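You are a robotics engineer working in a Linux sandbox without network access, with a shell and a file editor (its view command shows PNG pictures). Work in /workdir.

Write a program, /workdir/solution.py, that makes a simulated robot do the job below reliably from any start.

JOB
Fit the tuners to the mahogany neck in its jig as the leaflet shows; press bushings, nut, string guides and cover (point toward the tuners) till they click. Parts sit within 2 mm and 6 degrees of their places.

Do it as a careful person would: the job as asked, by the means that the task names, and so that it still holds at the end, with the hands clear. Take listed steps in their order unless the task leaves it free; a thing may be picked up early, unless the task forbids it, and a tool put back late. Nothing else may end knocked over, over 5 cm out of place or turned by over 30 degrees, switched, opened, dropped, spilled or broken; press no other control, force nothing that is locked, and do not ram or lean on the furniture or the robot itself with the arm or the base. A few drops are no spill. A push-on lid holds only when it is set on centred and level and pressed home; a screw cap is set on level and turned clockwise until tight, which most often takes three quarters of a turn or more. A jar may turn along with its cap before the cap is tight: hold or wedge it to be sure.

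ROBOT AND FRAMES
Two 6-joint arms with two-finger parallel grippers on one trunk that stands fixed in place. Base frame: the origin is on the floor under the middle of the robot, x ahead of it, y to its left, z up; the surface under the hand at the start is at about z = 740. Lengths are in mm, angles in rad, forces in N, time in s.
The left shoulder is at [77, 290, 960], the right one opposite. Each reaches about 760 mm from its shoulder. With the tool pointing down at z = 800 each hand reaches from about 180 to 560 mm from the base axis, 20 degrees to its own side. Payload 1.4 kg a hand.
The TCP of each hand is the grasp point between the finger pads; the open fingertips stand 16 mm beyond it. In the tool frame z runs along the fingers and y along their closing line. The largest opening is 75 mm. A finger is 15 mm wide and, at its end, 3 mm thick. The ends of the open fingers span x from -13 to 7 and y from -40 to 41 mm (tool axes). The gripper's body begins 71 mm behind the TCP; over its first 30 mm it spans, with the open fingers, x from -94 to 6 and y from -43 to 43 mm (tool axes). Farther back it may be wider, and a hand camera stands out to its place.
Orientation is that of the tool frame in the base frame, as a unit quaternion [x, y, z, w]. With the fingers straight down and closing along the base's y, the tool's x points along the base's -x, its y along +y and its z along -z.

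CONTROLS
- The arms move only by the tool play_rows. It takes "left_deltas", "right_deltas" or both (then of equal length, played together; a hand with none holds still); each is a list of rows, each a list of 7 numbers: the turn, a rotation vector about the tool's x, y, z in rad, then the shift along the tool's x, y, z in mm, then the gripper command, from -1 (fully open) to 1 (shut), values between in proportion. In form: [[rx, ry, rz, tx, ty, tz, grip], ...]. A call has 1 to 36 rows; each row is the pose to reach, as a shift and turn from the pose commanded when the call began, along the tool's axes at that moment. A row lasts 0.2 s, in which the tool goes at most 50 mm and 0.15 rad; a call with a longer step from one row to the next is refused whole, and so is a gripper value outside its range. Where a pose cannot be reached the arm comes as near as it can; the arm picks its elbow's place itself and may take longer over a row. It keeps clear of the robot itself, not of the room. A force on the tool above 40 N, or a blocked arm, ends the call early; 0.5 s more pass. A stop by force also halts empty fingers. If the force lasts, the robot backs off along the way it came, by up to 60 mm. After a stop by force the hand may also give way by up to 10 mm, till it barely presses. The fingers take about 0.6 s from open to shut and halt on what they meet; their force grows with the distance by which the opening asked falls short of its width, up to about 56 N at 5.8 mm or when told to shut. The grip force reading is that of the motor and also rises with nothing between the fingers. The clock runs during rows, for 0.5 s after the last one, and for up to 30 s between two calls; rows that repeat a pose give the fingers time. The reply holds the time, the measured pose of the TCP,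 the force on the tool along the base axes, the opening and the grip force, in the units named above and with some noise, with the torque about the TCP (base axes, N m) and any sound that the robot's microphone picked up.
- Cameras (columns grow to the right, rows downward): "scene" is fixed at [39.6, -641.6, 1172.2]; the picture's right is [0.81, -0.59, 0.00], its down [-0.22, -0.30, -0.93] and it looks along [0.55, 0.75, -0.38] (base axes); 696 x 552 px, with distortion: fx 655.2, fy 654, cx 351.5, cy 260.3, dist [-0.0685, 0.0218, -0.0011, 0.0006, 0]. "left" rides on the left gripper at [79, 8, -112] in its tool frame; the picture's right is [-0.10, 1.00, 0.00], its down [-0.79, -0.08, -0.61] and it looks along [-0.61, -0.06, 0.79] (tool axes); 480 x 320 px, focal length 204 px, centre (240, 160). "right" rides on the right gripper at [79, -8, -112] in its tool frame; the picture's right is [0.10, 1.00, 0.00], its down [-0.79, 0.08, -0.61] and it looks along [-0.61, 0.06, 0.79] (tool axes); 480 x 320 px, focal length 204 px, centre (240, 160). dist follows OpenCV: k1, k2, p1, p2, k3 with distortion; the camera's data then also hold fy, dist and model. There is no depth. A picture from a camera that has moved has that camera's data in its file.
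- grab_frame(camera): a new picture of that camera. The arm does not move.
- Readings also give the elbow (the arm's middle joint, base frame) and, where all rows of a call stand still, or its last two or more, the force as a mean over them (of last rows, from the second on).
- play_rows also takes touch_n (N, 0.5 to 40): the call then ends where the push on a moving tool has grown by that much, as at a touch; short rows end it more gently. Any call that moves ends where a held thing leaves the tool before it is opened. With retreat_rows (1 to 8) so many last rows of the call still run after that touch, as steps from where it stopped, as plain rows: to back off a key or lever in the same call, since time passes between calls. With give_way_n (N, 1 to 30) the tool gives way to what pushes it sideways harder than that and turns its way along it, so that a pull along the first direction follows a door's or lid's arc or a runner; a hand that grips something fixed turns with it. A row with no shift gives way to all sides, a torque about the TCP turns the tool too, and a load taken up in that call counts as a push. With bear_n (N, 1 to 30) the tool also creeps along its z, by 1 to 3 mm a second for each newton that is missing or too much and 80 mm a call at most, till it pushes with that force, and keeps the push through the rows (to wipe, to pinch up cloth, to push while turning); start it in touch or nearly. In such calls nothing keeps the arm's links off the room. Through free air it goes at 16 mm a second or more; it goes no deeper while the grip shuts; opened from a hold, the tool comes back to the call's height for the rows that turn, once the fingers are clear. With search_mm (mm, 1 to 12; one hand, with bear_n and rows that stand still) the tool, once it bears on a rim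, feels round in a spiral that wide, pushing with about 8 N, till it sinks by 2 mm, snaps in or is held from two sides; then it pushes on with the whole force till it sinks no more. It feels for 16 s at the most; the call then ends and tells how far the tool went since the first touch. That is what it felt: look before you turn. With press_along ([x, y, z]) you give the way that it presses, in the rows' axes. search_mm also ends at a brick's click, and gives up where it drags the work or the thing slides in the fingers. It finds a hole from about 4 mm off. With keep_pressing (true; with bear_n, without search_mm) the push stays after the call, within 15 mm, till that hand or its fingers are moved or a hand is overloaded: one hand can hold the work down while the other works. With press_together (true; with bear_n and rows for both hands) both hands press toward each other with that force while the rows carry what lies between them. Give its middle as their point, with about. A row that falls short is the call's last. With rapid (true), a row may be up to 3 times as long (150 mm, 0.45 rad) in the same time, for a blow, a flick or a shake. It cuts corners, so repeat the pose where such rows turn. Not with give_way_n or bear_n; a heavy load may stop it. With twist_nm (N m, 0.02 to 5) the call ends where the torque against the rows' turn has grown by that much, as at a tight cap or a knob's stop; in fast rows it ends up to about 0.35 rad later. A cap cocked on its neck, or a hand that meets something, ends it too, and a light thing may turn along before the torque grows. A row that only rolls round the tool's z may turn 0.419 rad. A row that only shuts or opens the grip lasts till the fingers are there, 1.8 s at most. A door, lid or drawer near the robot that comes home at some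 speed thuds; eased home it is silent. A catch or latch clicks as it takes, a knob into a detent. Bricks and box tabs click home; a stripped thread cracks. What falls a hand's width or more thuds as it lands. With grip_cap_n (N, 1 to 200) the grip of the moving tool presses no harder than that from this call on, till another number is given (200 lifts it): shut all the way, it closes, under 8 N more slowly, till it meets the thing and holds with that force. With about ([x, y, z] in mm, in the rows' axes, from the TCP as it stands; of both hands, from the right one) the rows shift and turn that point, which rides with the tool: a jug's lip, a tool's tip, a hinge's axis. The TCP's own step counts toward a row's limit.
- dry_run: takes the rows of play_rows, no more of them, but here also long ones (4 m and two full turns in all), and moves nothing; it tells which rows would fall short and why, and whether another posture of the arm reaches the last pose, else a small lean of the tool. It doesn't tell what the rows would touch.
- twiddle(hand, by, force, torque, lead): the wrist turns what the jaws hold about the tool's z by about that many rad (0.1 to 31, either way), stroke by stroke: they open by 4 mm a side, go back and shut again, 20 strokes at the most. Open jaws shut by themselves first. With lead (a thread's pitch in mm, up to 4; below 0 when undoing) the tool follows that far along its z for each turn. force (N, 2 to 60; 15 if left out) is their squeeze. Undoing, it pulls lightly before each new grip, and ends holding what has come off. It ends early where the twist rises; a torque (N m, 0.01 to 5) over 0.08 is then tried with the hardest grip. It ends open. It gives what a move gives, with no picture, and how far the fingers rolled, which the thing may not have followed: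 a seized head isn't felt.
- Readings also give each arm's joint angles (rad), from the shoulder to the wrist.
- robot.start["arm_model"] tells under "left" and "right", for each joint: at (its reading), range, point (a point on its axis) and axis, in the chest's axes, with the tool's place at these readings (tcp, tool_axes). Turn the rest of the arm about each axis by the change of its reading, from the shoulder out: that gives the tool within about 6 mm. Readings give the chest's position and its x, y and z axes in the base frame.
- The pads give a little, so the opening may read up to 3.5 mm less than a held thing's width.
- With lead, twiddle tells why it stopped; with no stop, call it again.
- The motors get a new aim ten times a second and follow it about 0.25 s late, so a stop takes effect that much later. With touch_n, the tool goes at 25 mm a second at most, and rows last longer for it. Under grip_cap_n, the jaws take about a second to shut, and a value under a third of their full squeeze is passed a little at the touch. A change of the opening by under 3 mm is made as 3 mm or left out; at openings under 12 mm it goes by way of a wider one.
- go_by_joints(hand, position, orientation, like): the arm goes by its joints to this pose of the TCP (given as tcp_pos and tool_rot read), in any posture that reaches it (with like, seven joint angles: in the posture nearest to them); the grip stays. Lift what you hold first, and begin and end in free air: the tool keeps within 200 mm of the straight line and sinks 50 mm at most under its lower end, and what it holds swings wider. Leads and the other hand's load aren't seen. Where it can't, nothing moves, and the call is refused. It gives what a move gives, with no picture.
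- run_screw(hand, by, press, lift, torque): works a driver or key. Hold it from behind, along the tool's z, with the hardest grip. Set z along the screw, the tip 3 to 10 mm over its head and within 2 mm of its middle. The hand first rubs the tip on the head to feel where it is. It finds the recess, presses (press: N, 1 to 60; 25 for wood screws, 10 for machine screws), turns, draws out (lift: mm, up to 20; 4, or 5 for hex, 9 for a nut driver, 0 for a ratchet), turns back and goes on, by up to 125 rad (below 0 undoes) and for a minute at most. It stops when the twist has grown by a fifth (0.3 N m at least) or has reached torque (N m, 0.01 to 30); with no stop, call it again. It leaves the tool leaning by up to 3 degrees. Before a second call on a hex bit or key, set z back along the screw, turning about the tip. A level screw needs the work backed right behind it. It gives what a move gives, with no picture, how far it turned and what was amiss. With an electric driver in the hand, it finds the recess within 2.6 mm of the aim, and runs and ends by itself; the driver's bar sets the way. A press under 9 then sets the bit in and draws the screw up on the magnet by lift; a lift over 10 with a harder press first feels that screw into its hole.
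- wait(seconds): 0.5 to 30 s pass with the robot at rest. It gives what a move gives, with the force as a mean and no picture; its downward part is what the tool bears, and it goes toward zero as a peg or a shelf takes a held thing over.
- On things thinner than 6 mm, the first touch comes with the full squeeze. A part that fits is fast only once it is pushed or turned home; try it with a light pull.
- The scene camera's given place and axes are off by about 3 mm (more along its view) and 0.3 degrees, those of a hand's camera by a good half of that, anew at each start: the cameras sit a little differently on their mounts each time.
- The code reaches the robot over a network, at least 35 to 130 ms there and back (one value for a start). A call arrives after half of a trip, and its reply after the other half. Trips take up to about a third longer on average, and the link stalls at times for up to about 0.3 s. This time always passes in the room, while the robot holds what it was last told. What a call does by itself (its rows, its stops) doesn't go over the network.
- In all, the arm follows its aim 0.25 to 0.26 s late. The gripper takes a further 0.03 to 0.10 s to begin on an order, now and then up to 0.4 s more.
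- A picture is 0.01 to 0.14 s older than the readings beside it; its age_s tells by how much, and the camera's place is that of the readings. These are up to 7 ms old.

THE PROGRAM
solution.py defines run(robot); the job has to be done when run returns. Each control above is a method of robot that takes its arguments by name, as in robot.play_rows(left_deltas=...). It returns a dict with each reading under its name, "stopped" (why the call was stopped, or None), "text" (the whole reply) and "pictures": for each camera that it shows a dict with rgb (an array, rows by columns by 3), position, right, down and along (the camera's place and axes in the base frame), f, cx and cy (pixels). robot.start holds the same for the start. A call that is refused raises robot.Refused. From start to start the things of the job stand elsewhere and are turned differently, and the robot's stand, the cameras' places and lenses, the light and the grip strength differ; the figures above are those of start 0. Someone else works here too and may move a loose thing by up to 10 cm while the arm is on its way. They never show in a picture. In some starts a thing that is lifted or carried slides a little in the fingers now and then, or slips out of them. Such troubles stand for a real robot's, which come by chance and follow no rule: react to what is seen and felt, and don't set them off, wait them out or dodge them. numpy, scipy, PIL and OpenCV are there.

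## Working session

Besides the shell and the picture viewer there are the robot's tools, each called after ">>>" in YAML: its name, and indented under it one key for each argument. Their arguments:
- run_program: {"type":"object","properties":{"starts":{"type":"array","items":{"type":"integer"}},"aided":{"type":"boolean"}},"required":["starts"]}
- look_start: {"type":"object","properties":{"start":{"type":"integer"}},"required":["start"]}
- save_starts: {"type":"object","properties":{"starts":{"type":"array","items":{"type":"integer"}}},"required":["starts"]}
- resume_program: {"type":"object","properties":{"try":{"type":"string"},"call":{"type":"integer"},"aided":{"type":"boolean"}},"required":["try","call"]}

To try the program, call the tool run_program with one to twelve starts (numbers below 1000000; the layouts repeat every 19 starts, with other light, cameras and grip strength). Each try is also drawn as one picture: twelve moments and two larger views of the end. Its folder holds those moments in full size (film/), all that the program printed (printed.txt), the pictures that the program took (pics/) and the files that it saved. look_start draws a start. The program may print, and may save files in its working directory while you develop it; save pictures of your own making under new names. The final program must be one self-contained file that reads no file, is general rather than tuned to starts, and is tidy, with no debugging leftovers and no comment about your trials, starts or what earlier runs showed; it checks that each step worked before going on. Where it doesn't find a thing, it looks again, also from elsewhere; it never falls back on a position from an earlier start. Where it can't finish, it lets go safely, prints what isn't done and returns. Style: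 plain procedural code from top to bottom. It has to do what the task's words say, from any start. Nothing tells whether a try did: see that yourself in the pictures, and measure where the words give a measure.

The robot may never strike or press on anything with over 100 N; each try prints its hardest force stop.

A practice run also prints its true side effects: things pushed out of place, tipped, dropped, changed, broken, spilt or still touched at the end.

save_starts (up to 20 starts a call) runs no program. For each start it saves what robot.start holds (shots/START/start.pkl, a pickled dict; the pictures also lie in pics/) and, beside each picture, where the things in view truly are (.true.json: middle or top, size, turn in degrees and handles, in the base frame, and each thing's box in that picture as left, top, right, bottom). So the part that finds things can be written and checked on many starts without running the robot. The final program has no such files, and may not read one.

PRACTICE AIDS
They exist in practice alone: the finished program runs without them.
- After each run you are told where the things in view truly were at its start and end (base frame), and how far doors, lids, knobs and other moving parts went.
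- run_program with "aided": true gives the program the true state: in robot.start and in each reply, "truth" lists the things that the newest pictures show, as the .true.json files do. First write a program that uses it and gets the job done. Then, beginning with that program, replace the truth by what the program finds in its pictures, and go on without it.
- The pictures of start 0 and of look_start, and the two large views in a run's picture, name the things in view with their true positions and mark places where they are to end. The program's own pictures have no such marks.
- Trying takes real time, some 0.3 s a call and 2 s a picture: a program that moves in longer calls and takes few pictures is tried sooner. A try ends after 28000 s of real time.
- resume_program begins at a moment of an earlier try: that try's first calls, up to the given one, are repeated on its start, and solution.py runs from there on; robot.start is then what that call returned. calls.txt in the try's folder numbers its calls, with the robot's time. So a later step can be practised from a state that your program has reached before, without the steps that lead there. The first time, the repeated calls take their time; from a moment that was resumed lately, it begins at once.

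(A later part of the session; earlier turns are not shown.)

```bash
cd /workdir; cat src/a_base.py src/b_views.py
```

```text
"""Fits tuners, neck, bushings, nut, cover and string guides as the leaflet shows.

Lengths are in mm and angles in rad. Poses are 4 x 4 matrices in the bench frame: the origin lies
on the floor under the middle of the blue nest, y runs along the jig toward the heel, z is up.
"""
from types import SimpleNamespace as Record

import cv2
import numpy as np
from scipy.spatial.transform import Rotation

S = Record()  # all that the program knows about the robot and the bench
HANDS = ("left", "right")
SIDE = {"left": 1.0, "right": -1.0}
X, Y, Z = np.eye(3)
DEG = np.pi / 180


class Setback(Exception):
    """A step did not work out and has to be tried afresh."""


# ---------------------------------------------------------------- geometry

def turn(vector):
    return Rotation.from_rotvec(vector).as_matrix()


def turn_of(matrix):
    return Rotation.from_matrix(matrix[..., :3, :3]).as_rotvec()


def pose(rotation=np.eye(3), position=(0, 0, 0)):
    rotation, position = np.asarray(rotation, float), np.asarray(position, float)
    result = np.zeros(np.broadcast_shapes(rotation.shape[:-2], position.shape[:-1]) + (4, 4))
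    result[..., :3, :3], result[..., :3, 3], result[..., 3, 3] = rotation, position, 1
    return result


def inverse(frame):
    return np.linalg.inv(frame)


def apply(frame, points):
    return points @ np.swapaxes(frame[..., :3, :3], -1, -2) + frame[..., None, :3, 3]


def shifted(frame, shift):
    return pose(frame[..., :3, :3], frame[..., :3, 3] + shift)


def twisted(frame, twist, centre=None):
    """The frame turned by twist[:3] about the centre and shifted by twist[3:]."""
    centre = frame[:3, 3] if centre is None else centre
    rotation = turn(twist[:3])
    return pose(rotation @ frame[:3, :3], rotation @ (frame[:3, 3] - centre) + centre + twist[3:])


def twist_between(start, end):
    return np.r_[turn_of(end[:3, :3] @ start[:3, :3].T), end[:3, 3] - start[:3, 3]]


def length(vectors):
    return np.sqrt(np.sum(np.square(vectors), axis=-1))


def unit(vectors):
    return vectors / (length(vectors)[..., None] + 1e-12)


def pointing_down(yaw=0.0, pitch=0.0, roll=0.0):
    """Tool orientation; a positive pitch swings the fingers away from the hand's camera."""
    return turn(Z * yaw) @ turn(-Y * pitch) @ turn(X * roll) @ np.diag([-1.0, 1, -1])


# ---------------------------------------------------------------- arm model

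JOINTS = [0, 1, 3, 4, 5, 6]
LOWER = np.array([-2.583, -1.536, 0.035, -1.536, 0.035, -2.059])
UPPER = np.array([3.019, 2.059, 3.054, 1.536, 3.107, 2.059])
WRIST = np.array([-43.0, 0, -167])
UPPER_ARM, FOREARM, WRIST_LINK, ELBOW_BEND = 264.0, 252.2, 73.5, 0.2402


def joint_angles(hand, tool):
    """Inverse kinematics for tool poses in the base frame; NaN where out of reach."""
    side, rotation = SIDE[hand], tool[..., :3, :3]
    wrist = tool[..., :3, 3] + rotation @ WRIST - [60, 300 * side, 960]
    azimuth = np.arctan2(wrist[..., 1], wrist[..., 0])
    out = np.stack([np.cos(azimuth), np.sin(azimuth), 0 * azimuth], -1)
    across = np.stack([-out[..., 1], out[..., 0], 0 * azimuth], -1)
    fingers = rotation[..., 2]
    dip = np.arctan2(np.sum(fingers * out, -1), fingers[..., 2]) % (2 * np.pi)
    swing = np.pi / 2 + side * np.arcsin(np.clip(np.sum(fingers * across, -1), -1, 1))
    axis = -np.cos(dip)[..., None] * out + np.sin(dip)[..., None] * Z
    roll = np.arctan2(np.sum(axis * rotation[..., 1], -1), -np.sum(axis * rotation[..., 0], -1))
    radius = np.hypot(wrist[..., 0], wrist[..., 1]) - 20 - WRIST_LINK * np.sin(dip)
    height = wrist[..., 2] - WRIST_LINK * np.cos(dip)
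    cosine = (radius**2 + height**2 - UPPER_ARM**2 - FOREARM**2) / (2 * UPPER_ARM * FOREARM)
    bend = np.arccos(np.where(abs(cosine) < 1, cosine, np.nan))
    lift = np.arctan2(radius, height) - np.arctan2(FOREARM * np.sin(bend), UPPER_ARM + FOREARM * np.cos(bend))
    elbow = bend + ELBOW_BEND
    return np.stack([-side * azimuth, lift, elbow, dip - lift - elbow, swing, -side * roll], -1)


def joint_axes(hand, angles):
    """The axis of each joint, a point on each axis, and the tool's pose, in the base frame."""
    model, frame = S.arm[hand].model, np.eye(4)
    axes, points = unit(np.array(model["axis"])[JOINTS]), np.array(model["point"])[JOINTS] + 960 * Z
    for k, rotation in enumerate(turn(axes * (angles - np.array(model["at"])[JOINTS])[:, None])):
        step = pose(rotation, points[k] - rotation @ points[k])
        axes[k], points[k] = frame[:3, :3] @ axes[k], frame[:3, :3] @ points[k] + frame[:3, 3]
        frame = frame @ step
    rest = pose(turn(turn_of(np.transpose(model["tool_axes"]))), model["tcp"] + 960 * Z)
    return axes, points, frame @ rest


# The readings differ from the truth by joint offsets, sag, backlash, the camera's mount, the arm's
# foot and a remainder that changes with posture. A Kalman filter holds these for both arms, along
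# with the errors in the poses of the bodies whose edges serve as landmarks.
REMAINDER = np.array([0.002] * 3 + [0.45] * 3)
ARM_MEAN = np.r_[np.zeros(6), [0.0007, 0.001, 0.009, 0.017], [-0.0026] + [-0.0007] * 5, np.zeros(6),
                 [0, -0.012, 0, 0, 0, 0], np.zeros(6)]
ARM_SPREAD = np.r_[[0.012] * 3 + [0.04] * 3, [0.001, 0.001, 0.006, 0.01], [0.001] * 6,
                   [0.004] * 3 + [2.0] * 3, [0.008] * 3 + [6.0] * 3, REMAINDER]
ARM_STATE = {"left": slice(0, 34), "right": slice(34, 68)}
BODY_STATE = {"strip": slice(68, 74), "board": slice(74, 80), "neck": slice(80, 86)}
STATE_SIZE = 86


def error_modes(hand, reading, angles, slack):
    """How each of the arm's errors turns and shifts the tool, as twists about the read TCP."""
    axes, points, _ = joint_axes(hand, angles)
    rotation, centre = reading[:3, :3], reading[:3, 3]
    joints = np.c_[axes, np.cross(axes, centre - points)].T
    wrist = centre + rotation @ WRIST
    places = np.array([(points[1] + points[2]) / 2, (points[2] + points[3]) / 2, (points[3] + wrist) / 2,
                       wrist + 20 * rotation[:, 2], centre + rotation @ [-35, 0, -90]])
    weights = -9.81e-3 * np.outer([1.2, 1.0, 0.45, 0.4, 0.7], Z)
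    torques = [np.cross(places[k - 1:] - points[k], weights[k - 1:]).sum(0) @ axes[k] for k in range(1, 5)]
    foot = np.eye(6)
    foot[3:, :3] = np.cross(np.eye(3), centre - points[0]).T
    return np.c_[joints, joints[:, 1:5] * torques, joints * slack, np.kron(np.eye(2), rotation), foot, np.eye(6)]


def true_camera(hand, reading, angles, slack):
    """Where the hand's camera is in the bench frame when the arm reads like this."""
    twist = error_modes(hand, reading, angles, slack) @ S.state[ARM_STATE[hand]]
    return shifted(twisted(reading @ S.arm[hand].mount, twist, reading[:3, 3]), -S.origin)


def tool_pose(hand):
    arm = S.arm[hand]
    return true_camera(hand, arm.reading, arm.angles, arm.slack) @ arm.tool_in_camera


def reading_for(hand, tool):
    """What the arm has to read for its tool to be truly at this pose."""
    arm, reading = S.arm[hand], shifted(tool, S.origin)
    for _ in range(3):
        angles = joint_angles(hand, reading)
        angles = np.where(np.isnan(angles), arm.angles, angles)
        slack = np.clip(arm.slack + (angles - arm.angles) / 0.003, -1, 1)
        reading = reading @ inverse(true_camera(hand, reading, angles, slack) @ arm.tool_in_camera) @ tool
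    return reading


def loosen(hand, amount):
    """Forgets this share of the remainder in the arm's error."""
    part = slice(ARM_STATE[hand].stop - 6, ARM_STATE[hand].stop)
    keep = np.sqrt(max(1 - amount, 0))
    S.state[part] *= keep
    S.spread[part] *= keep
    S.spread[:, part] *= keep
    S.spread[part, part] += np.diag(amount * REMAINDER**2)


def take_readings(reply):
    for hand, arm in S.arm.items():
        angles = np.array(reply[hand + "_joint angles"])[JOINTS]
        change = angles - arm.angles
        arm.slack = np.clip(arm.slack + np.where(abs(change) > 0.0015, change, 0) / 0.003, -1, 1)
        if abs(change).max() > 0.0015:
            loosen(hand, 1 - 0.93 * np.exp(-length(change) / 0.3))
        arm.angles = angles
        arm.reading = pose(Rotation.from_quat(reply[hand + "_tool_rot"]).as_matrix(), reply[hand + "_tcp_pos"])
        arm.width = reply[hand + "_grip_width"]
        arm.force = np.array(reply[hand + "_ft_force"])
    S.reply = reply


def begin(robot):
    S.robot, S.arm, S.origin = robot, {}, np.array([440.0, -70, 0])
    S.state = np.r_[ARM_MEAN, ARM_MEAN, np.zeros(18)]
    S.spread = np.diag(np.r_[ARM_SPREAD, ARM_SPREAD, np.ones(18)] ** 2)
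    S.body = {}
    for hand in HANDS:
        side = SIDE[hand]
        along, right = np.array([-0.609, -0.061 * side, 0.791]), np.array([-0.0998 * side, 0.995, 0])
        mount = pose(turn(turn_of(np.c_[right, np.cross(along, right), along])), [79, 8 * side, -112])
        S.arm[hand] = Record(model=robot.start["arm_model"][hand], mount=mount, tool_in_camera=inverse(mount),
                             angles=np.array(robot.start[hand + "_joint angles"])[JOINTS], slack=np.zeros(6),
                             lag=np.zeros(6), grip=-1.0, held=None, mat=None, pictures=0)
    take_readings(robot.start)


# ---------------------------------------------------------------- pictures

FOCAL, CENTRE, PICTURE = 204.0, np.array([239.5, 159.5]), (320, 480)

# One finger in the tool frame, with y counted from its inner face: the outline that the camera
# sees, and its cross sections as (z, least x, greatest x, thickness).
FINGER_OUTLINE = np.array([[5.95, 18.35, -37.6], [5.83, 7.42, -11.29], [5.59, 2.69, 16.1], [5.82, 0, 15.15],
                           [-4.89, 0, 15.77], [-18.24, 0, 0.51], [-32.94, 0, -23.04]])
FINGER_SECTIONS = np.array([[16, -5, 6, 2.8], [0, -17, 6, 5.5], [-11, -28, 6, 7.4], [-30, -50, 6, 15],
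                            [-45, -80, 6, 21], [-60, -94, 6, 24], [-72, -94, 6, 24]])
GRIPPER_BODY = np.array([[135, 222], [200, 216], [280, 216], [345, 222], [385, 240], [385, 320], [95, 320], [95, 240]])


def project(camera, points):
    """Pixel positions and depths of points."""
    local = (points - camera[:3, 3]) @ camera[:3, :3]
    return local[..., :2] * (FOCAL / np.maximum(local[..., 2:], 1)) + CENTRE, local[..., 2]


def rays(camera, pixels):
    local = np.concatenate([(pixels - CENTRE) / FOCAL, np.ones_like(pixels[..., :1])], -1)
    return unit(local @ camera[:3, :3].T)


def on_level(camera, pixels, height):
    """Where the rays through these pixels meet a level plane."""
    direction = rays(camera, np.asarray(pixels, float))
    return camera[:3, 3] + direction * ((height - camera[2, 3]) / np.minimum(direction[..., 2:], -1e-3))


def sample(image, pixels, how=cv2.INTER_LINEAR):
    flat = pixels.reshape(-1, 2).astype(np.float32)
    grid = np.zeros((len(flat) // 2048 + 1, min(len(flat) + 1, 2048), 2), np.float32)
    grid.reshape(-1, 2)[:len(flat)] = flat
    values = cv2.remap(image, grid, None, how, borderMode=cv2.BORDER_REPLICATE)
    return values.reshape((-1,) + image.shape[2:])[:len(flat)].reshape(pixels.shape[:-1] + image.shape[2:])


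def edge_geometry(camera, points, tangents):
    """Pixels of edge points, the edge's normals there, and the pixels per mm across the edge."""
    pixels, depth = project(camera, points)
    offset = (pixels - CENTRE) / FOCAL
    local = tangents @ camera[:3, :3]
    along = unit(local[..., :2] - offset * local[..., 2:])
    normals = np.stack([-along[..., 1], along[..., 0]], -1)
    gain = np.concatenate([normals, -np.sum(normals * offset, -1, keepdims=True)], -1) @ camera[:3, :3].T
    return pixels, normals, gain * (FOCAL / np.maximum(depth, 1))[..., None], depth


def best_peaks(strength, merit, steps):
    """For each row, the place of the peak in strength that has most merit, and that merit."""
    peak = np.zeros(strength.shape, bool)
    peak[:, 1:-1] = (strength[:, 1:-1] >= strength[:, :-2]) & (strength[:, 1:-1] > strength[:, 2:])
    merit = np.where(peak, merit, 0)
    rows, index = np.arange(len(merit)), np.clip(merit.argmax(1), 1, len(steps) - 2)
    before, top, after = (strength[rows, index + k] for k in (-1, 0, 1))
    between = np.clip((before - after) / np.minimum(before - 2 * top + after, -1e-6), -1, 1)
    return steps[index] + between * (steps[1] - steps[0]) / 2, merit[rows, index]


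def gripper_mask(hand):
    arm, mask = S.arm[hand], np.zeros(PICTURE, np.uint8)
    corners = np.array([[[x, y, z] for x in (low, high) for y in (0, thick)] for z, low, high, thick in FINGER_SECTIONS])
    for side in (1, -1):
        pixels = project(inverse(arm.tool_in_camera), (corners + Y * arm.width / 2) * [1, side, 1])[0]
        for k in range(len(pixels) - 1):
            hull = cv2.convexHull(np.round(pixels[k:k + 2].reshape(-1, 2) * 16).astype(np.int32))
            cv2.fillConvexPoly(mask, hull, 1, shift=4)
    cv2.fillPoly(mask, [GRIPPER_BODY], 1)
    mask = cv2.dilate(mask, cv2.getStructuringElement(cv2.MORPH_ELLIPSE, (5, 5)))
    mask[[0, -1]] = mask[:, [0, -1]] = 1
    return mask


def snap(hand):
    """A picture from a hand's camera, with colours as log ratios against the green mat."""
    arm, picture = S.arm[hand], S.robot.grab_frame(camera=hand)["pictures"][hand]
    given = pose(turn(turn_of(np.c_[picture["right"], picture["down"], picture["along"]])), picture["position"])
    arm.pictures += 1
    arm.mount = twisted(arm.mount, twist_between(arm.mount, inverse(arm.reading) @ given) / arm.pictures)
    arm.reading = given @ inverse(arm.mount)
    rgb = picture["rgb"].astype(np.float32)
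    logs = np.log(rgb + 2)
    tone = np.dstack([logs[..., 0] - logs[..., 1], logs[..., 2] - logs[..., 1], logs[..., 1]])
    green = (tone[..., 0] < -0.17) & (tone[..., 1] < 0.0) & (rgb[..., 1] > 35)
    if green.sum() > 2500 or arm.mat is None:
        arm.mat = np.median(tone[green] if green.any() else tone.reshape(-1, 3), 0)
    camera = true_camera(hand, arm.reading, arm.angles, arm.slack)
    return Record(hand=hand, rgb=rgb, tone=tone - arm.mat, mat=arm.mat, mask=gripper_mask(hand), camera=camera, matches=0)


def fit_fingers(hand, shots):
    """Finds the tool's pose in the camera's frame from the fingers' outline at several openings."""
    arm, steps = S.arm[hand], np.arange(-8, 8.1, 0.5)
    points, tangents = np.concatenate([
        [np.linspace(start, end, count + 2)[1:-1], np.tile(unit(end - start), (count, 1))]
        for start, end, count in zip(FINGER_OUTLINE, FINGER_OUTLINE[1:], (8, 8, 1, 3, 7, 5))], 1)
    prior, twist = np.diag(1 / np.array([0.002] * 3 + [1.6] * 3) ** 2), np.zeros(6)
    for reach in (6, 4, 2.5, 1.5, 1.5):
        camera, normal, pull, count = twisted(arm.mount, twist), prior.copy(), -prior @ twist, 0
        for view, width in shots:
            for side in (1, -1):
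                edge = (points + Y * width / 2) * [1, side, 1]
                pixels, normals, gain, _ = edge_geometry(camera, edge, tangents * [side, 1, side])
                profile = sample(view.rgb.mean(2), pixels[:, None] + normals[:, None] * steps[:, None], cv2.INTER_CUBIC)
                rise = np.roll(profile, -1, 1) - np.roll(profile, 1, 1)
                error, merit = best_peaks(rise, rise * (abs(steps) < reach), steps)
                weight = (merit > 10) / (max(reach / 5, 0.25) ** 2 + error**2)
                slopes = -np.c_[np.cross(edge - camera[:3, 3], gain), gain]
                normal += slopes.T * weight @ slopes
                pull += slopes.T @ (weight * error)
                count += np.sum((merit > 10) & (abs(error) < 0.5))
        twist += np.linalg.solve(normal, pull)
    if count < 25 * len(shots):
        raise Setback(f"the {hand} fingers don't stand out in the picture")
    arm.tool_in_camera = inverse(twisted(arm.mount, twist))
```

```bash
cd /workdir; cat src/c_bench.py src/e_motion.py src/f_survey.py
```

```text
# ---------------------------------------------------------------- the bench and its landmarks

TABLE = 740.0
# Slabs as (body, centre x, centre y, half width, half length, top).
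SLABS = {"jig": (None, 0, 239.2, 52, 316.3, 754), "nest": (None, 0, 0, 35.8, 62.1, 765),
         "cork": (None, 0, 518, 36, 26, 770), "strip": ("strip", 0, 0, 24, 260, 749),
         "board": ("board", 0, 0, 130, 75, 749)}
# Surfaces whose edges are landmarks: the colour channel that falls across the edge, the least and
# greatest tone (red, blue, brightness) just inside it, and whether only its far edges will do.
SURFACES = {"jig": (1, 0, 0, 0.25, -9, -0.1, 9, -0.03, 9, 0), "nest": (-1, 0, 1, -9, 0.35, -9, 9, 9, 9, 0),
            "cork": (1, 0, 0, 0.45, -9, -0.4, 9, 9, 9, 0), "strip": (1, 0, 0, 0.36, -9, -0.8, 9, 9, 0.45, 0),
            "board": (1, 0, 0, 0.36, -9, -0.8, 9, 9, 0.45, 0), "mahogany": (1, 0, 0, 0.6, -9, -1.1, 9, 9, 0.3, 0),
            "fret": (1, 0, 0, 0.15, -0.2, -0.3, 0.7, 0.4, 9, 0), "rosewood": (0, -1, 0, 0.2, -0.05, -1.7, 0.9, 0.6, -0.3, 1)}

# The neck's frame has its origin under the headstock, midway between the middle post holes.
HEAD_TOP, FINGERBOARD_TOP, NECK_END = 14.0, 26.0, 545.2
POSTS = [(x, y) for y in (-40, 0, 40) for x in (21, -21)]
GUIDE_HOLES = [(19, 70.2), (-19, 70.2)]
CAVITY = (4.0, 63, 85)  # half width, from, to
NUT_EDGE = 105.9
HEAD_SIDE = [(0, -72.2), (38.7, -61), (37.2, -20), (36.7, 20), (36.5, 50), (35, 62), (32.5, 73), (28.7, 83), (24, 93)]


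def outline_marks(body, surface, corners, spacing, closed=True):
    """Landmarks along a level outline that has the surface on its left, seen from above."""
    corners, rows = np.array(corners, float), []
    for start, end in zip(corners, np.roll(corners, -1, 0) if closed else corners[1:]):
        count = max(round(length(end - start) / spacing), 1)
        for share in (np.arange(count) + 0.5) / count:
            rows.append(np.r_[start + share * (end - start), unit(end - start), SURFACES[surface],
                              list(BODY_STATE).index(body) if body else -1])
    return np.array(rows)


def rectangle(x, y, wide, long, height):
    return [[x + i * wide, y + j * long, height] for i, j in ((-1, -1), (1, -1), (1, 1), (-1, 1))]


def circle(x, y, radius, height, count):
    angles, reach = np.arange(count) * 2 * np.pi / count, radius / np.cos(np.pi / count)
    return np.c_[x + reach * np.cos(angles), y + reach * np.sin(angles), np.full(count, height)]


def bench_marks():
    return np.vstack([outline_marks(body, name, rectangle(*slab), 4 if name == "nest" else 6)
                      for name, (body, *slab) in SLABS.items()])


def neck_half_width(y):
    return 21.5 + (y - NUT_EDGE) * 6 / (NECK_END - NUT_EDGE)


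def neck_marks():
    side = [(x, y, HEAD_TOP) for x, y in HEAD_SIDE]
    holes = [circle(x, y, 4.8, HEAD_TOP, 12) for x, y in POSTS] + [circle(x, y, 2.25, HEAD_TOP, 8) for x, y in GUIDE_HOLES]
    holes.append(rectangle(0, (CAVITY[1] + CAVITY[2]) / 2, CAVITY[0], (CAVITY[2] - CAVITY[1]) / 2, HEAD_TOP))
    frets = NUT_EDGE + 610 * (1 - 2 ** (-np.arange(22) / 12))
    marks = [outline_marks("neck", "mahogany", [(-x, y, z) for x, y, z in side[:0:-1]] + side, 5, False)]
    marks += [outline_marks("neck", "mahogany", hole[::-1], 3) for hole in holes]
    marks += [outline_marks("neck", "fret", [(-15 * k, y - 1.3 * k, FINGERBOARD_TOP + 0.6), (15 * k, y - 1.3 * k, FINGERBOARD_TOP + 0.6)], 8, False)
              for y in frets[1:] for k in (1, -1)]
    marks += [outline_marks("neck", "fret", circle(0, frets[n - 1:n + 1].mean(), 3.5, FINGERBOARD_TOP, 8), 9) for n in (3, 5, 7, 9, 15, 17, 19)]
    marks.append(outline_marks("neck", "rosewood", [(k * neck_half_width(y), y, FINGERBOARD_TOP) for k, y in (
        (1, NUT_EDGE), (1, NECK_END), (-1, NECK_END), (-1, NUT_EDGE))], 7, False))
    return np.vstack(marks)


def expect_body(name, frame, spread):
    """Starts over with a body that is thought to lie about here."""
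    part = BODY_STATE[name]
    S.body[name], S.state[part], S.spread[part], S.spread[:, part] = frame, 0, 0, 0
    S.spread[part, part] = np.diag(np.square(spread))


def match_marks(view, camera, points, tangents, marks, reach):
    """Seeks each landmark across its edge; gives its error in pixels and whether it was found."""
    pixels, normals, _, _ = edge_geometry(camera, points, tangents)
    steps = np.arange(-np.ceil(reach.max()) - 3, np.ceil(reach.max()) + 3.1, 0.5)
    line = pixels[:, None] + normals[:, None] * steps[:, None]
    channel = np.sum(sample(view.rgb, line) * marks[:, None, 6:9], -1)
    tone = np.roll(sample(view.tone, line), 3, 1)
    fall = np.roll(channel, 2, 1) - np.roll(channel, -2, 1)
    good = np.all((tone > marks[:, None, 9:12]) & (tone < marks[:, None, 12:15]), -1) & (fall > 10)
    inner, outer = np.roll(channel, 3, 1), np.roll(channel, -4, 1)
    good &= (inner - outer > 0.2 * np.maximum(abs(inner), abs(outer))) & (abs(steps) <= reach[:, None])
    good &= sample(view.mask, line, cv2.INTER_NEAREST) == 0
    error, merit = best_peaks(fall, good * fall * np.exp(-(steps / reach[:, None]) ** 2), steps)
    return error, merit > 0


def locate(view, widest=9.0):
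    """Corrects the camera's pose and the filter by the landmarks in a picture.

    The landmarks that are surest come first; as they pin the pose down, the others come in reach.
    """
    arm, names = S.arm[view.hand], list(BODY_STATE)
    modes = np.zeros((24, STATE_SIZE))
    modes[:6, ARM_STATE[view.hand]] = error_modes(view.hand, arm.reading, arm.angles, arm.slack)
    modes[6:, 68:] = np.eye(18)
    prior = inverse(modes @ S.spread @ modes.T + 1e-12 * np.eye(24))
    start = true_camera(view.hand, arm.reading, arm.angles, arm.slack)
    hub = (start @ inverse(arm.mount))[:3, 3]
    twists, normal, marks = np.zeros(24), prior, S.marks
    owner = marks[:, 16].astype(int)
    for stage in range(8):
        camera = twisted(start, twists[:6], hub)
        frames = np.array([twisted(S.body[name], twists[6 + 6 * k:12 + 6 * k]) for k, name in enumerate(names)] + [np.eye(4)])[owner]
        points = np.einsum("nij,nj->ni", frames[:, :3, :3], marks[:, :3]) + frames[:, :3, 3]
        tangents = np.einsum("nij,nj->ni", frames[:, :3, :3], marks[:, 3:6])
        pixels, _, gain, depth = edge_geometry(camera, points, tangents)
        slopes = np.zeros((len(marks), 24))
        slopes[:, :6] = -np.c_[np.cross(points - hub, gain), gain]
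        for k in range(3):
            slopes[:, 6 + 6 * k:12 + 6 * k] = np.c_[np.cross(points - frames[:, :3, 3], gain), gain] * (owner == k)[:, None]
        doubt = np.sqrt(np.sum(slopes @ inverse(normal) * slopes, 1))
        seen = (depth > 30) & (depth < 480) & np.all((pixels > 3) & (pixels < (476, 316)), 1) & (doubt < widest)
        outward = np.cross(tangents, Z)
        seen &= (np.sum(gain * outward, 1) > 0.25) & (sample(view.mask, pixels, cv2.INTER_NEAREST) == 0)
        seen &= (marks[:, 15] == 0) | (np.sum(outward * (points - camera[:3, 3]), 1) > 0)
        if seen.sum() < 8:
            return view
        reach = np.maximum(3 * doubt[seen], max(5 - stage / 2, 2))
        error, found = match_marks(view, camera, points[seen], tangents[seen], marks[seen], reach)
        slopes, error, scale = slopes[seen][found], error[found], np.maximum(reach[found] / 6, 0.3)
        step = np.zeros(24)
        for _ in range(4):
            weight = (0.02 if stage < 4 else 0.15) / (scale**2 + (error - slopes @ step) ** 2)
            normal = prior + slopes.T * weight @ slopes
            step = np.linalg.solve(normal, slopes.T @ (weight * error) - prior @ twists)
        twists += step
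        if stage >= 4 and reach.max() < 4 and abs(slopes @ step).max(initial=0) < 0.3:
            break
    view.matches = int(np.sum(abs(error - slopes @ step) < 0.7))
    view.share = view.matches / seen.sum()
    view.surprise = twists @ prior @ twists
    if view.matches < 25:
        return view
    spreading = S.spread @ modes.T @ prior
    S.state += spreading @ twists
    S.spread -= spreading @ (inverse(prior) - inverse(normal)) @ spreading.T
    S.spread = (S.spread + S.spread.T) / 2
    for name in names:
        S.body[name], S.state[BODY_STATE[name]] = twisted(S.body[name], S.state[BODY_STATE[name]]), 0
    view.camera = true_camera(view.hand, arm.reading, arm.angles, arm.slack)
    return view


def look(hand):
    return locate(snap(hand))


def nest_in(view):
    """The middle of the blue nest in the bench frame as this view has it, or None."""
    blue = ((view.tone[..., 1] > 0.35) & (view.tone[..., 2] > -1.1) & (view.tone[..., 0] < 0.05)).astype(np.uint8)
    count, labels, stats, _ = cv2.connectedComponentsWithStats(cv2.morphologyEx(blue, cv2.MORPH_OPEN, np.ones((3, 3))))
    if count < 2 or stats[1:, 4].max() < 150:
        return None
    points = on_level(view.camera, np.argwhere(labels == 1 + stats[1:, 4].argmax())[:, ::-1], 762)
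    return np.percentile(points, [2, 98], axis=0).mean(0) * [1, 1, 0]


def anchor(view):
    """Ties this arm's errors to the nest, which the view has to show whole."""
    arm, middle = S.arm[view.hand], nest_in(view)
    if middle is None:
        raise Setback("the nest isn't in view")
    modes = np.zeros((6, STATE_SIZE))
    modes[:, ARM_STATE[view.hand]] = error_modes(view.hand, arm.reading, arm.angles, arm.slack)
    lever = middle + 762 * Z - (view.camera @ inverse(arm.mount))[:3, 3]
    sight = middle + 762 * Z - view.camera[:3, 3]
    slopes = (np.eye(3) - np.outer(sight / sight[2], Z))[:2] @ np.c_[np.cross(np.eye(3), lever).T, np.eye(3)] @ modes
    gain = S.spread @ slopes.T @ inverse(slopes @ S.spread @ slopes.T + 9 * np.eye(2))
    S.state -= gain @ middle[:2]
    S.spread -= gain @ slopes @ S.spread
    return locate(view)


def expect_bench():
    """What is known of the bench before the first look: its layout, but not quite its place."""
    S.marks = bench_marks()
    expect_body("strip", pose(position=(-129.5, 187.5, 0)), [1e-5, 1e-5, 0.02, 7, 7, 0.01])
    expect_body("board", pose(position=(0, -187, 0)), [1e-5, 1e-5, 0.05, 8, 8, 0.01])
    expect_body("neck", pose(position=(132, 0, 0)), [1e-5] * 6)
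    for axis in (25, 26):
        both = np.array([axis, axis + 34])
        S.spread[np.ix_(both, both)] += 20.0**2


# ---------------------------------------------------------------- moving the arms

LAG = np.array([0.005, 0.010, 0.007, 0.006, 0.007, 0.008])  # how far each joint trails its command
CLEAR_HEIGHT = 850.0
PARKED = {"left": pose(pointing_down(0.6), (250, 500, 930)), "right": pose(pointing_down(-0.6), (250, -520, 930))}


def other(hand):
    return HANDS[hand == "left"]


def reach_cost(hand, tools):
    """How awkward these tool poses are for the arm; infinite where it can't take them."""
    angles = joint_angles(hand, shifted(tools, S.origin))
    offsets = S.state[ARM_STATE[hand]][:6]
    room = np.minimum(angles - offsets - LOWER, UPPER - angles + offsets).min(-1)
    cost = 8 * np.maximum(1.15 - angles[..., 2], 0) ** 2 + 6 * np.maximum(0.3 - room, 0) ** 2
    return np.where((room > 0.06) & (angles[..., 2] > 0.62), cost, np.inf)


def with_lag(hand, reading, angles, lag):
    axes, points, _ = joint_axes(hand, angles)
    return twisted(reading, lag @ np.c_[axes, np.cross(axes, reading[:3, 3] - points)])


def rows_for(hand, start, commands):
    steps = inverse(start) @ np.array(commands)
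    return np.c_[turn_of(steps), steps[:, :3, 3], np.full(len(steps), S.arm[hand].grip)].tolist()


def play(hand, rows, **options):
    reply = S.robot.play_rows(**{hand + "_deltas": rows}, **options)
    take_readings(reply)
    return reply


def follow(hand, readings, **options):
    """Leads the arm through these readings, allowing for the friction in its joints."""
    arm = S.arm[hand]
    path = joint_angles(hand, np.array([arm.reading, *readings]))
    path = np.where(np.isnan(path), arm.angles, path)
    lag, commands = arm.lag, []
    for reading, before, angles in zip(readings, path, path[1:]):
        pull = np.clip(abs(angles - before) / 0.002 - 0.3, 0, 1)
        lag = lag + pull * (LAG * np.sign(angles - before) - lag)
        commands.append(with_lag(hand, reading, angles, lag))
    reply = play(hand, rows_for(hand, with_lag(hand, arm.reading, path[0], arm.lag), commands), **options)
    short = np.nan_to_num(path[-1] - joint_angles(hand, arm.reading))
    arm.lag = np.clip(lag + short * np.exp(-abs(path[-1] - path[0]) / 0.1), -1.6 * LAG, 1.6 * LAG)
    return reply


def straight(start, end, pace):
    twist = twist_between(start, end)
    count = int(max(length(twist[3:]) / pace, length(twist[:3]) / min(0.1, pace / 100))) + 1
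    return [twisted(start, twist * k / count) for k in range(1, count + 1)]


def glide(hand, tool, pace=20.0, **options):
    """Moves the tool straight to a pose, at so many mm a row."""
    readings = straight(S.arm[hand].reading, reading_for(hand, tool), pace)
    for first in range(0, len(readings), 36):
        reply = follow(hand, readings[first:first + 36], **options)
        if reply["stopped"]:
            break
    return reply


def settle(hand, tool, within=0.6, tries=4, pace=20.0):
    """Moves the tool to a pose and corrects it until the readings agree."""
    for _ in range(tries):
        stopped = glide(hand, tool, pace)["stopped"]
        miss = twist_between(tool_pose(hand), tool)
        if stopped or (length(miss[3:]) < within and length(miss[:3]) < 0.015 + 0.005 * within):
            break
    if stopped or length(miss[3:]) > within + 6:
        raise Setback(f"the {hand} hand didn't get to its place")


def rise(hand, height=CLEAR_HEIGHT):
    """Lifts the tool, drawing it toward the shoulder where the arm is too short."""
    tool = tool_pose(hand)
    if tool[2, 3] < height - 8:
        glide(hand, above(hand, tool, height))


def above(hand, tool, height):
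    """The nearest pose at this height over a tool pose that the arm can take."""
    inward = unit((np.array([60, 300 * SIDE[hand], 0]) - S.origin - tool[:3, 3]) * [1, 1, 0])
    lifted = shifted(tool, Z * max(height - tool[2, 3], 0))
    options = np.array([twisted(lifted, np.r_[np.cross(Z, inward) * lean, inward * back])
                        for back in (0, 10, 25, 50) for lean in (0, 0.1, 0.2, 0.35)])
    return options[np.argmin(np.minimum(reach_cost(hand, options), 50) + 0.3 * np.arange(len(options)))]


def sweep(hand, tool, pace=30.0):
    """Swings the arm through free air by its joints, never lower than on a straight line."""
    arm, goal = S.arm[hand], reading_for(hand, tool)
    start, end = arm.angles, joint_angles(hand, goal)
    if np.isnan(end).any():
        raise Setback(f"a place is out of the {hand} arm's reach")
    shares = np.linspace(0, 1, 41)
    path = np.array([joint_axes(hand, start + share * (end - start))[2] for share in shares])
    misfit = twist_between(path[0], arm.reading), twist_between(path[-1], goal)
    path = np.array([twisted(step, (1 - share) * misfit[0] + share * misfit[1]) for step, share in zip(path, shares)])
    path[:, 2, 3] = np.maximum(path[:, 2, 3], np.linspace(path[0, 2, 3], path[-1, 2, 3], 41))
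    effort = np.maximum(length(np.diff(path[:, :3, 3], axis=0)) / pace, length(turn_of(inverse(path[:-1]) @ path[1:])) / (pace / 260))
    effort = np.r_[0, np.cumsum(effort + 1e-9)]
    count = int(effort[-1]) + 1
    places = np.interp(np.arange(1, count + 1) * effort[-1] / count, effort, np.arange(41))
    readings = [twisted(path[k], (place - k) * twist_between(path[k], path[k + 1]))
                for place, k in zip(places, np.minimum(places.astype(int), 39))]
    for first in range(0, count, 24):
        if follow(hand, readings[first:first + 24])["stopped"]:
            raise Setback(f"the {hand} arm was stopped on its way")


def park(hand):
    if length(S.arm[hand].reading[:3, 3] - PARKED[hand][:3, 3]) > 60:
        rise(hand)
        sweep(hand, shifted(PARKED[hand], -S.origin))


def travel(hand, tool, height=CLEAR_HEIGHT, pace=30.0):
    """Takes the tool up, across and down to a pose, with the other arm out of the way."""
    park(other(hand))
    rise(hand, height)
    sweep(hand, above(hand, tool, height), pace)
    settle(hand, tool, within=5, tries=2)


def can_reach(hand, tools):
    """Asks the robot whether the arm gets through these poses without meeting the robot's body."""
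    arm, readings = S.arm[hand], [reading_for(hand, tool) for tool in tools]
    halfway = joint_axes(hand, (arm.angles + np.nan_to_num(joint_angles(hand, readings[0]))) / 2)[2]
    halfway[2, 3] = max(halfway[2, 3], CLEAR_HEIGHT)
    reply = S.robot.dry_run(**{hand + "_deltas": rows_for(hand, arm.reading, [halfway] + readings)})
    return "fall short" not in reply["text"]


def set_fingers(hand, width, **options):
    """Opens or shuts the fingers to a width; 0 shuts them with force."""
    S.arm[hand].grip = float(np.clip(1 - width / 37.5, -1, 1))
    return play(hand, [[0, 0, 0, 0, 0, 0, S.arm[hand].grip]] * 2, **options)


def viewpoint(hand, target, distance, yaw=None, steepness=18 * DEG):
    """A tool pose from which the camera sees the target from this far, well ahead of the fingers."""
    outward = target + S.origin - [60, 300 * SIDE[hand], 0]
    wanted = np.arctan2(outward[1], outward[0]) if yaw is None else yaw
    options, costs = [], []
    for swing in np.arange(-90, 91, 15) * DEG:
        for pitch in np.arange(-20, 41, 10) * DEG:
            rotation = pointing_down(wanted + swing, pitch)
            sight = rotation @ [-np.sin(steepness), 0, np.cos(steepness)]
            options.append(pose(rotation, target - distance * sight - rotation @ S.arm[hand].mount[:3, 3]))
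            costs.append(abs(swing) + 2 * abs(pitch))
    options = np.array(options)
    options[:, 2, 3] = np.maximum(options[:, 2, 3], 825)
    nearness = np.maximum(170 - (options @ S.arm[hand].mount)[:, 0, 3] - S.origin[0], 0) / 20
    costs = costs + reach_cost(hand, options) + nearness
    return options[np.argmin(costs)], np.min(costs)


# ---------------------------------------------------------------- getting to know the bench

def view_of(hand, target, distance, **options):
    tool, cost = viewpoint(hand, np.array(target, float), distance, **options)
    if np.isinf(cost):
        raise Setback(f"the {hand} camera can't get there")
    travel(hand, tool)
    return look(hand)


def nest_sides_found(view):
    """How many of the nest's sides lie in the picture just where they should."""
    marks = outline_marks(None, "nest", rectangle(*SLABS["nest"][1:]), 4)
    error, found = match_marks(view, view.camera, marks[:, :3], marks[:, 3:6], marks, np.full(len(marks), 3.0))
    return sum(np.mean((found & (abs(error) < 1))[marks[:, 3:6] @ way > 0.9]) > 0.35 for way in (X, Y, -X, -Y))


def find_nest(hand, first):
    """Looks for the nest, centres the camera on it and ties the arm to the bench."""
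    for guess in ((0, 0), (0, 0), (-100, -100), (-100, 100), (100, 100), (100, -100)):
        target = np.r_[guess, 762.0]
        for _ in range(4):
            travel(hand, viewpoint(hand, target, 290, steepness=15 * DEG)[0])
            view = snap(hand)
            middle = nest_in(view)
            if middle is None or length(middle[:2] - target[:2]) < 35:
                break
            target[:2] = middle[:2]
        if middle is None:
            continue
        if first:
            S.origin = S.origin + middle
            view.camera = shifted(view.camera, -middle)
        saved = S.state.copy(), S.spread.copy(), dict(S.body)
        if nest_sides_found(anchor(view)) == 4:
            return view
        S.state, S.spread, S.body = saved
    raise Setback("the nest wasn't found")


def measure_fingers(hand):
    """Sees the fingers against the bench at three openings."""
    shots = []
    for width in (75, 45, 20):
        set_fingers(hand, width)
        shots.append((snap(hand), S.arm[hand].width))
    fit_fingers(hand, shots)
```

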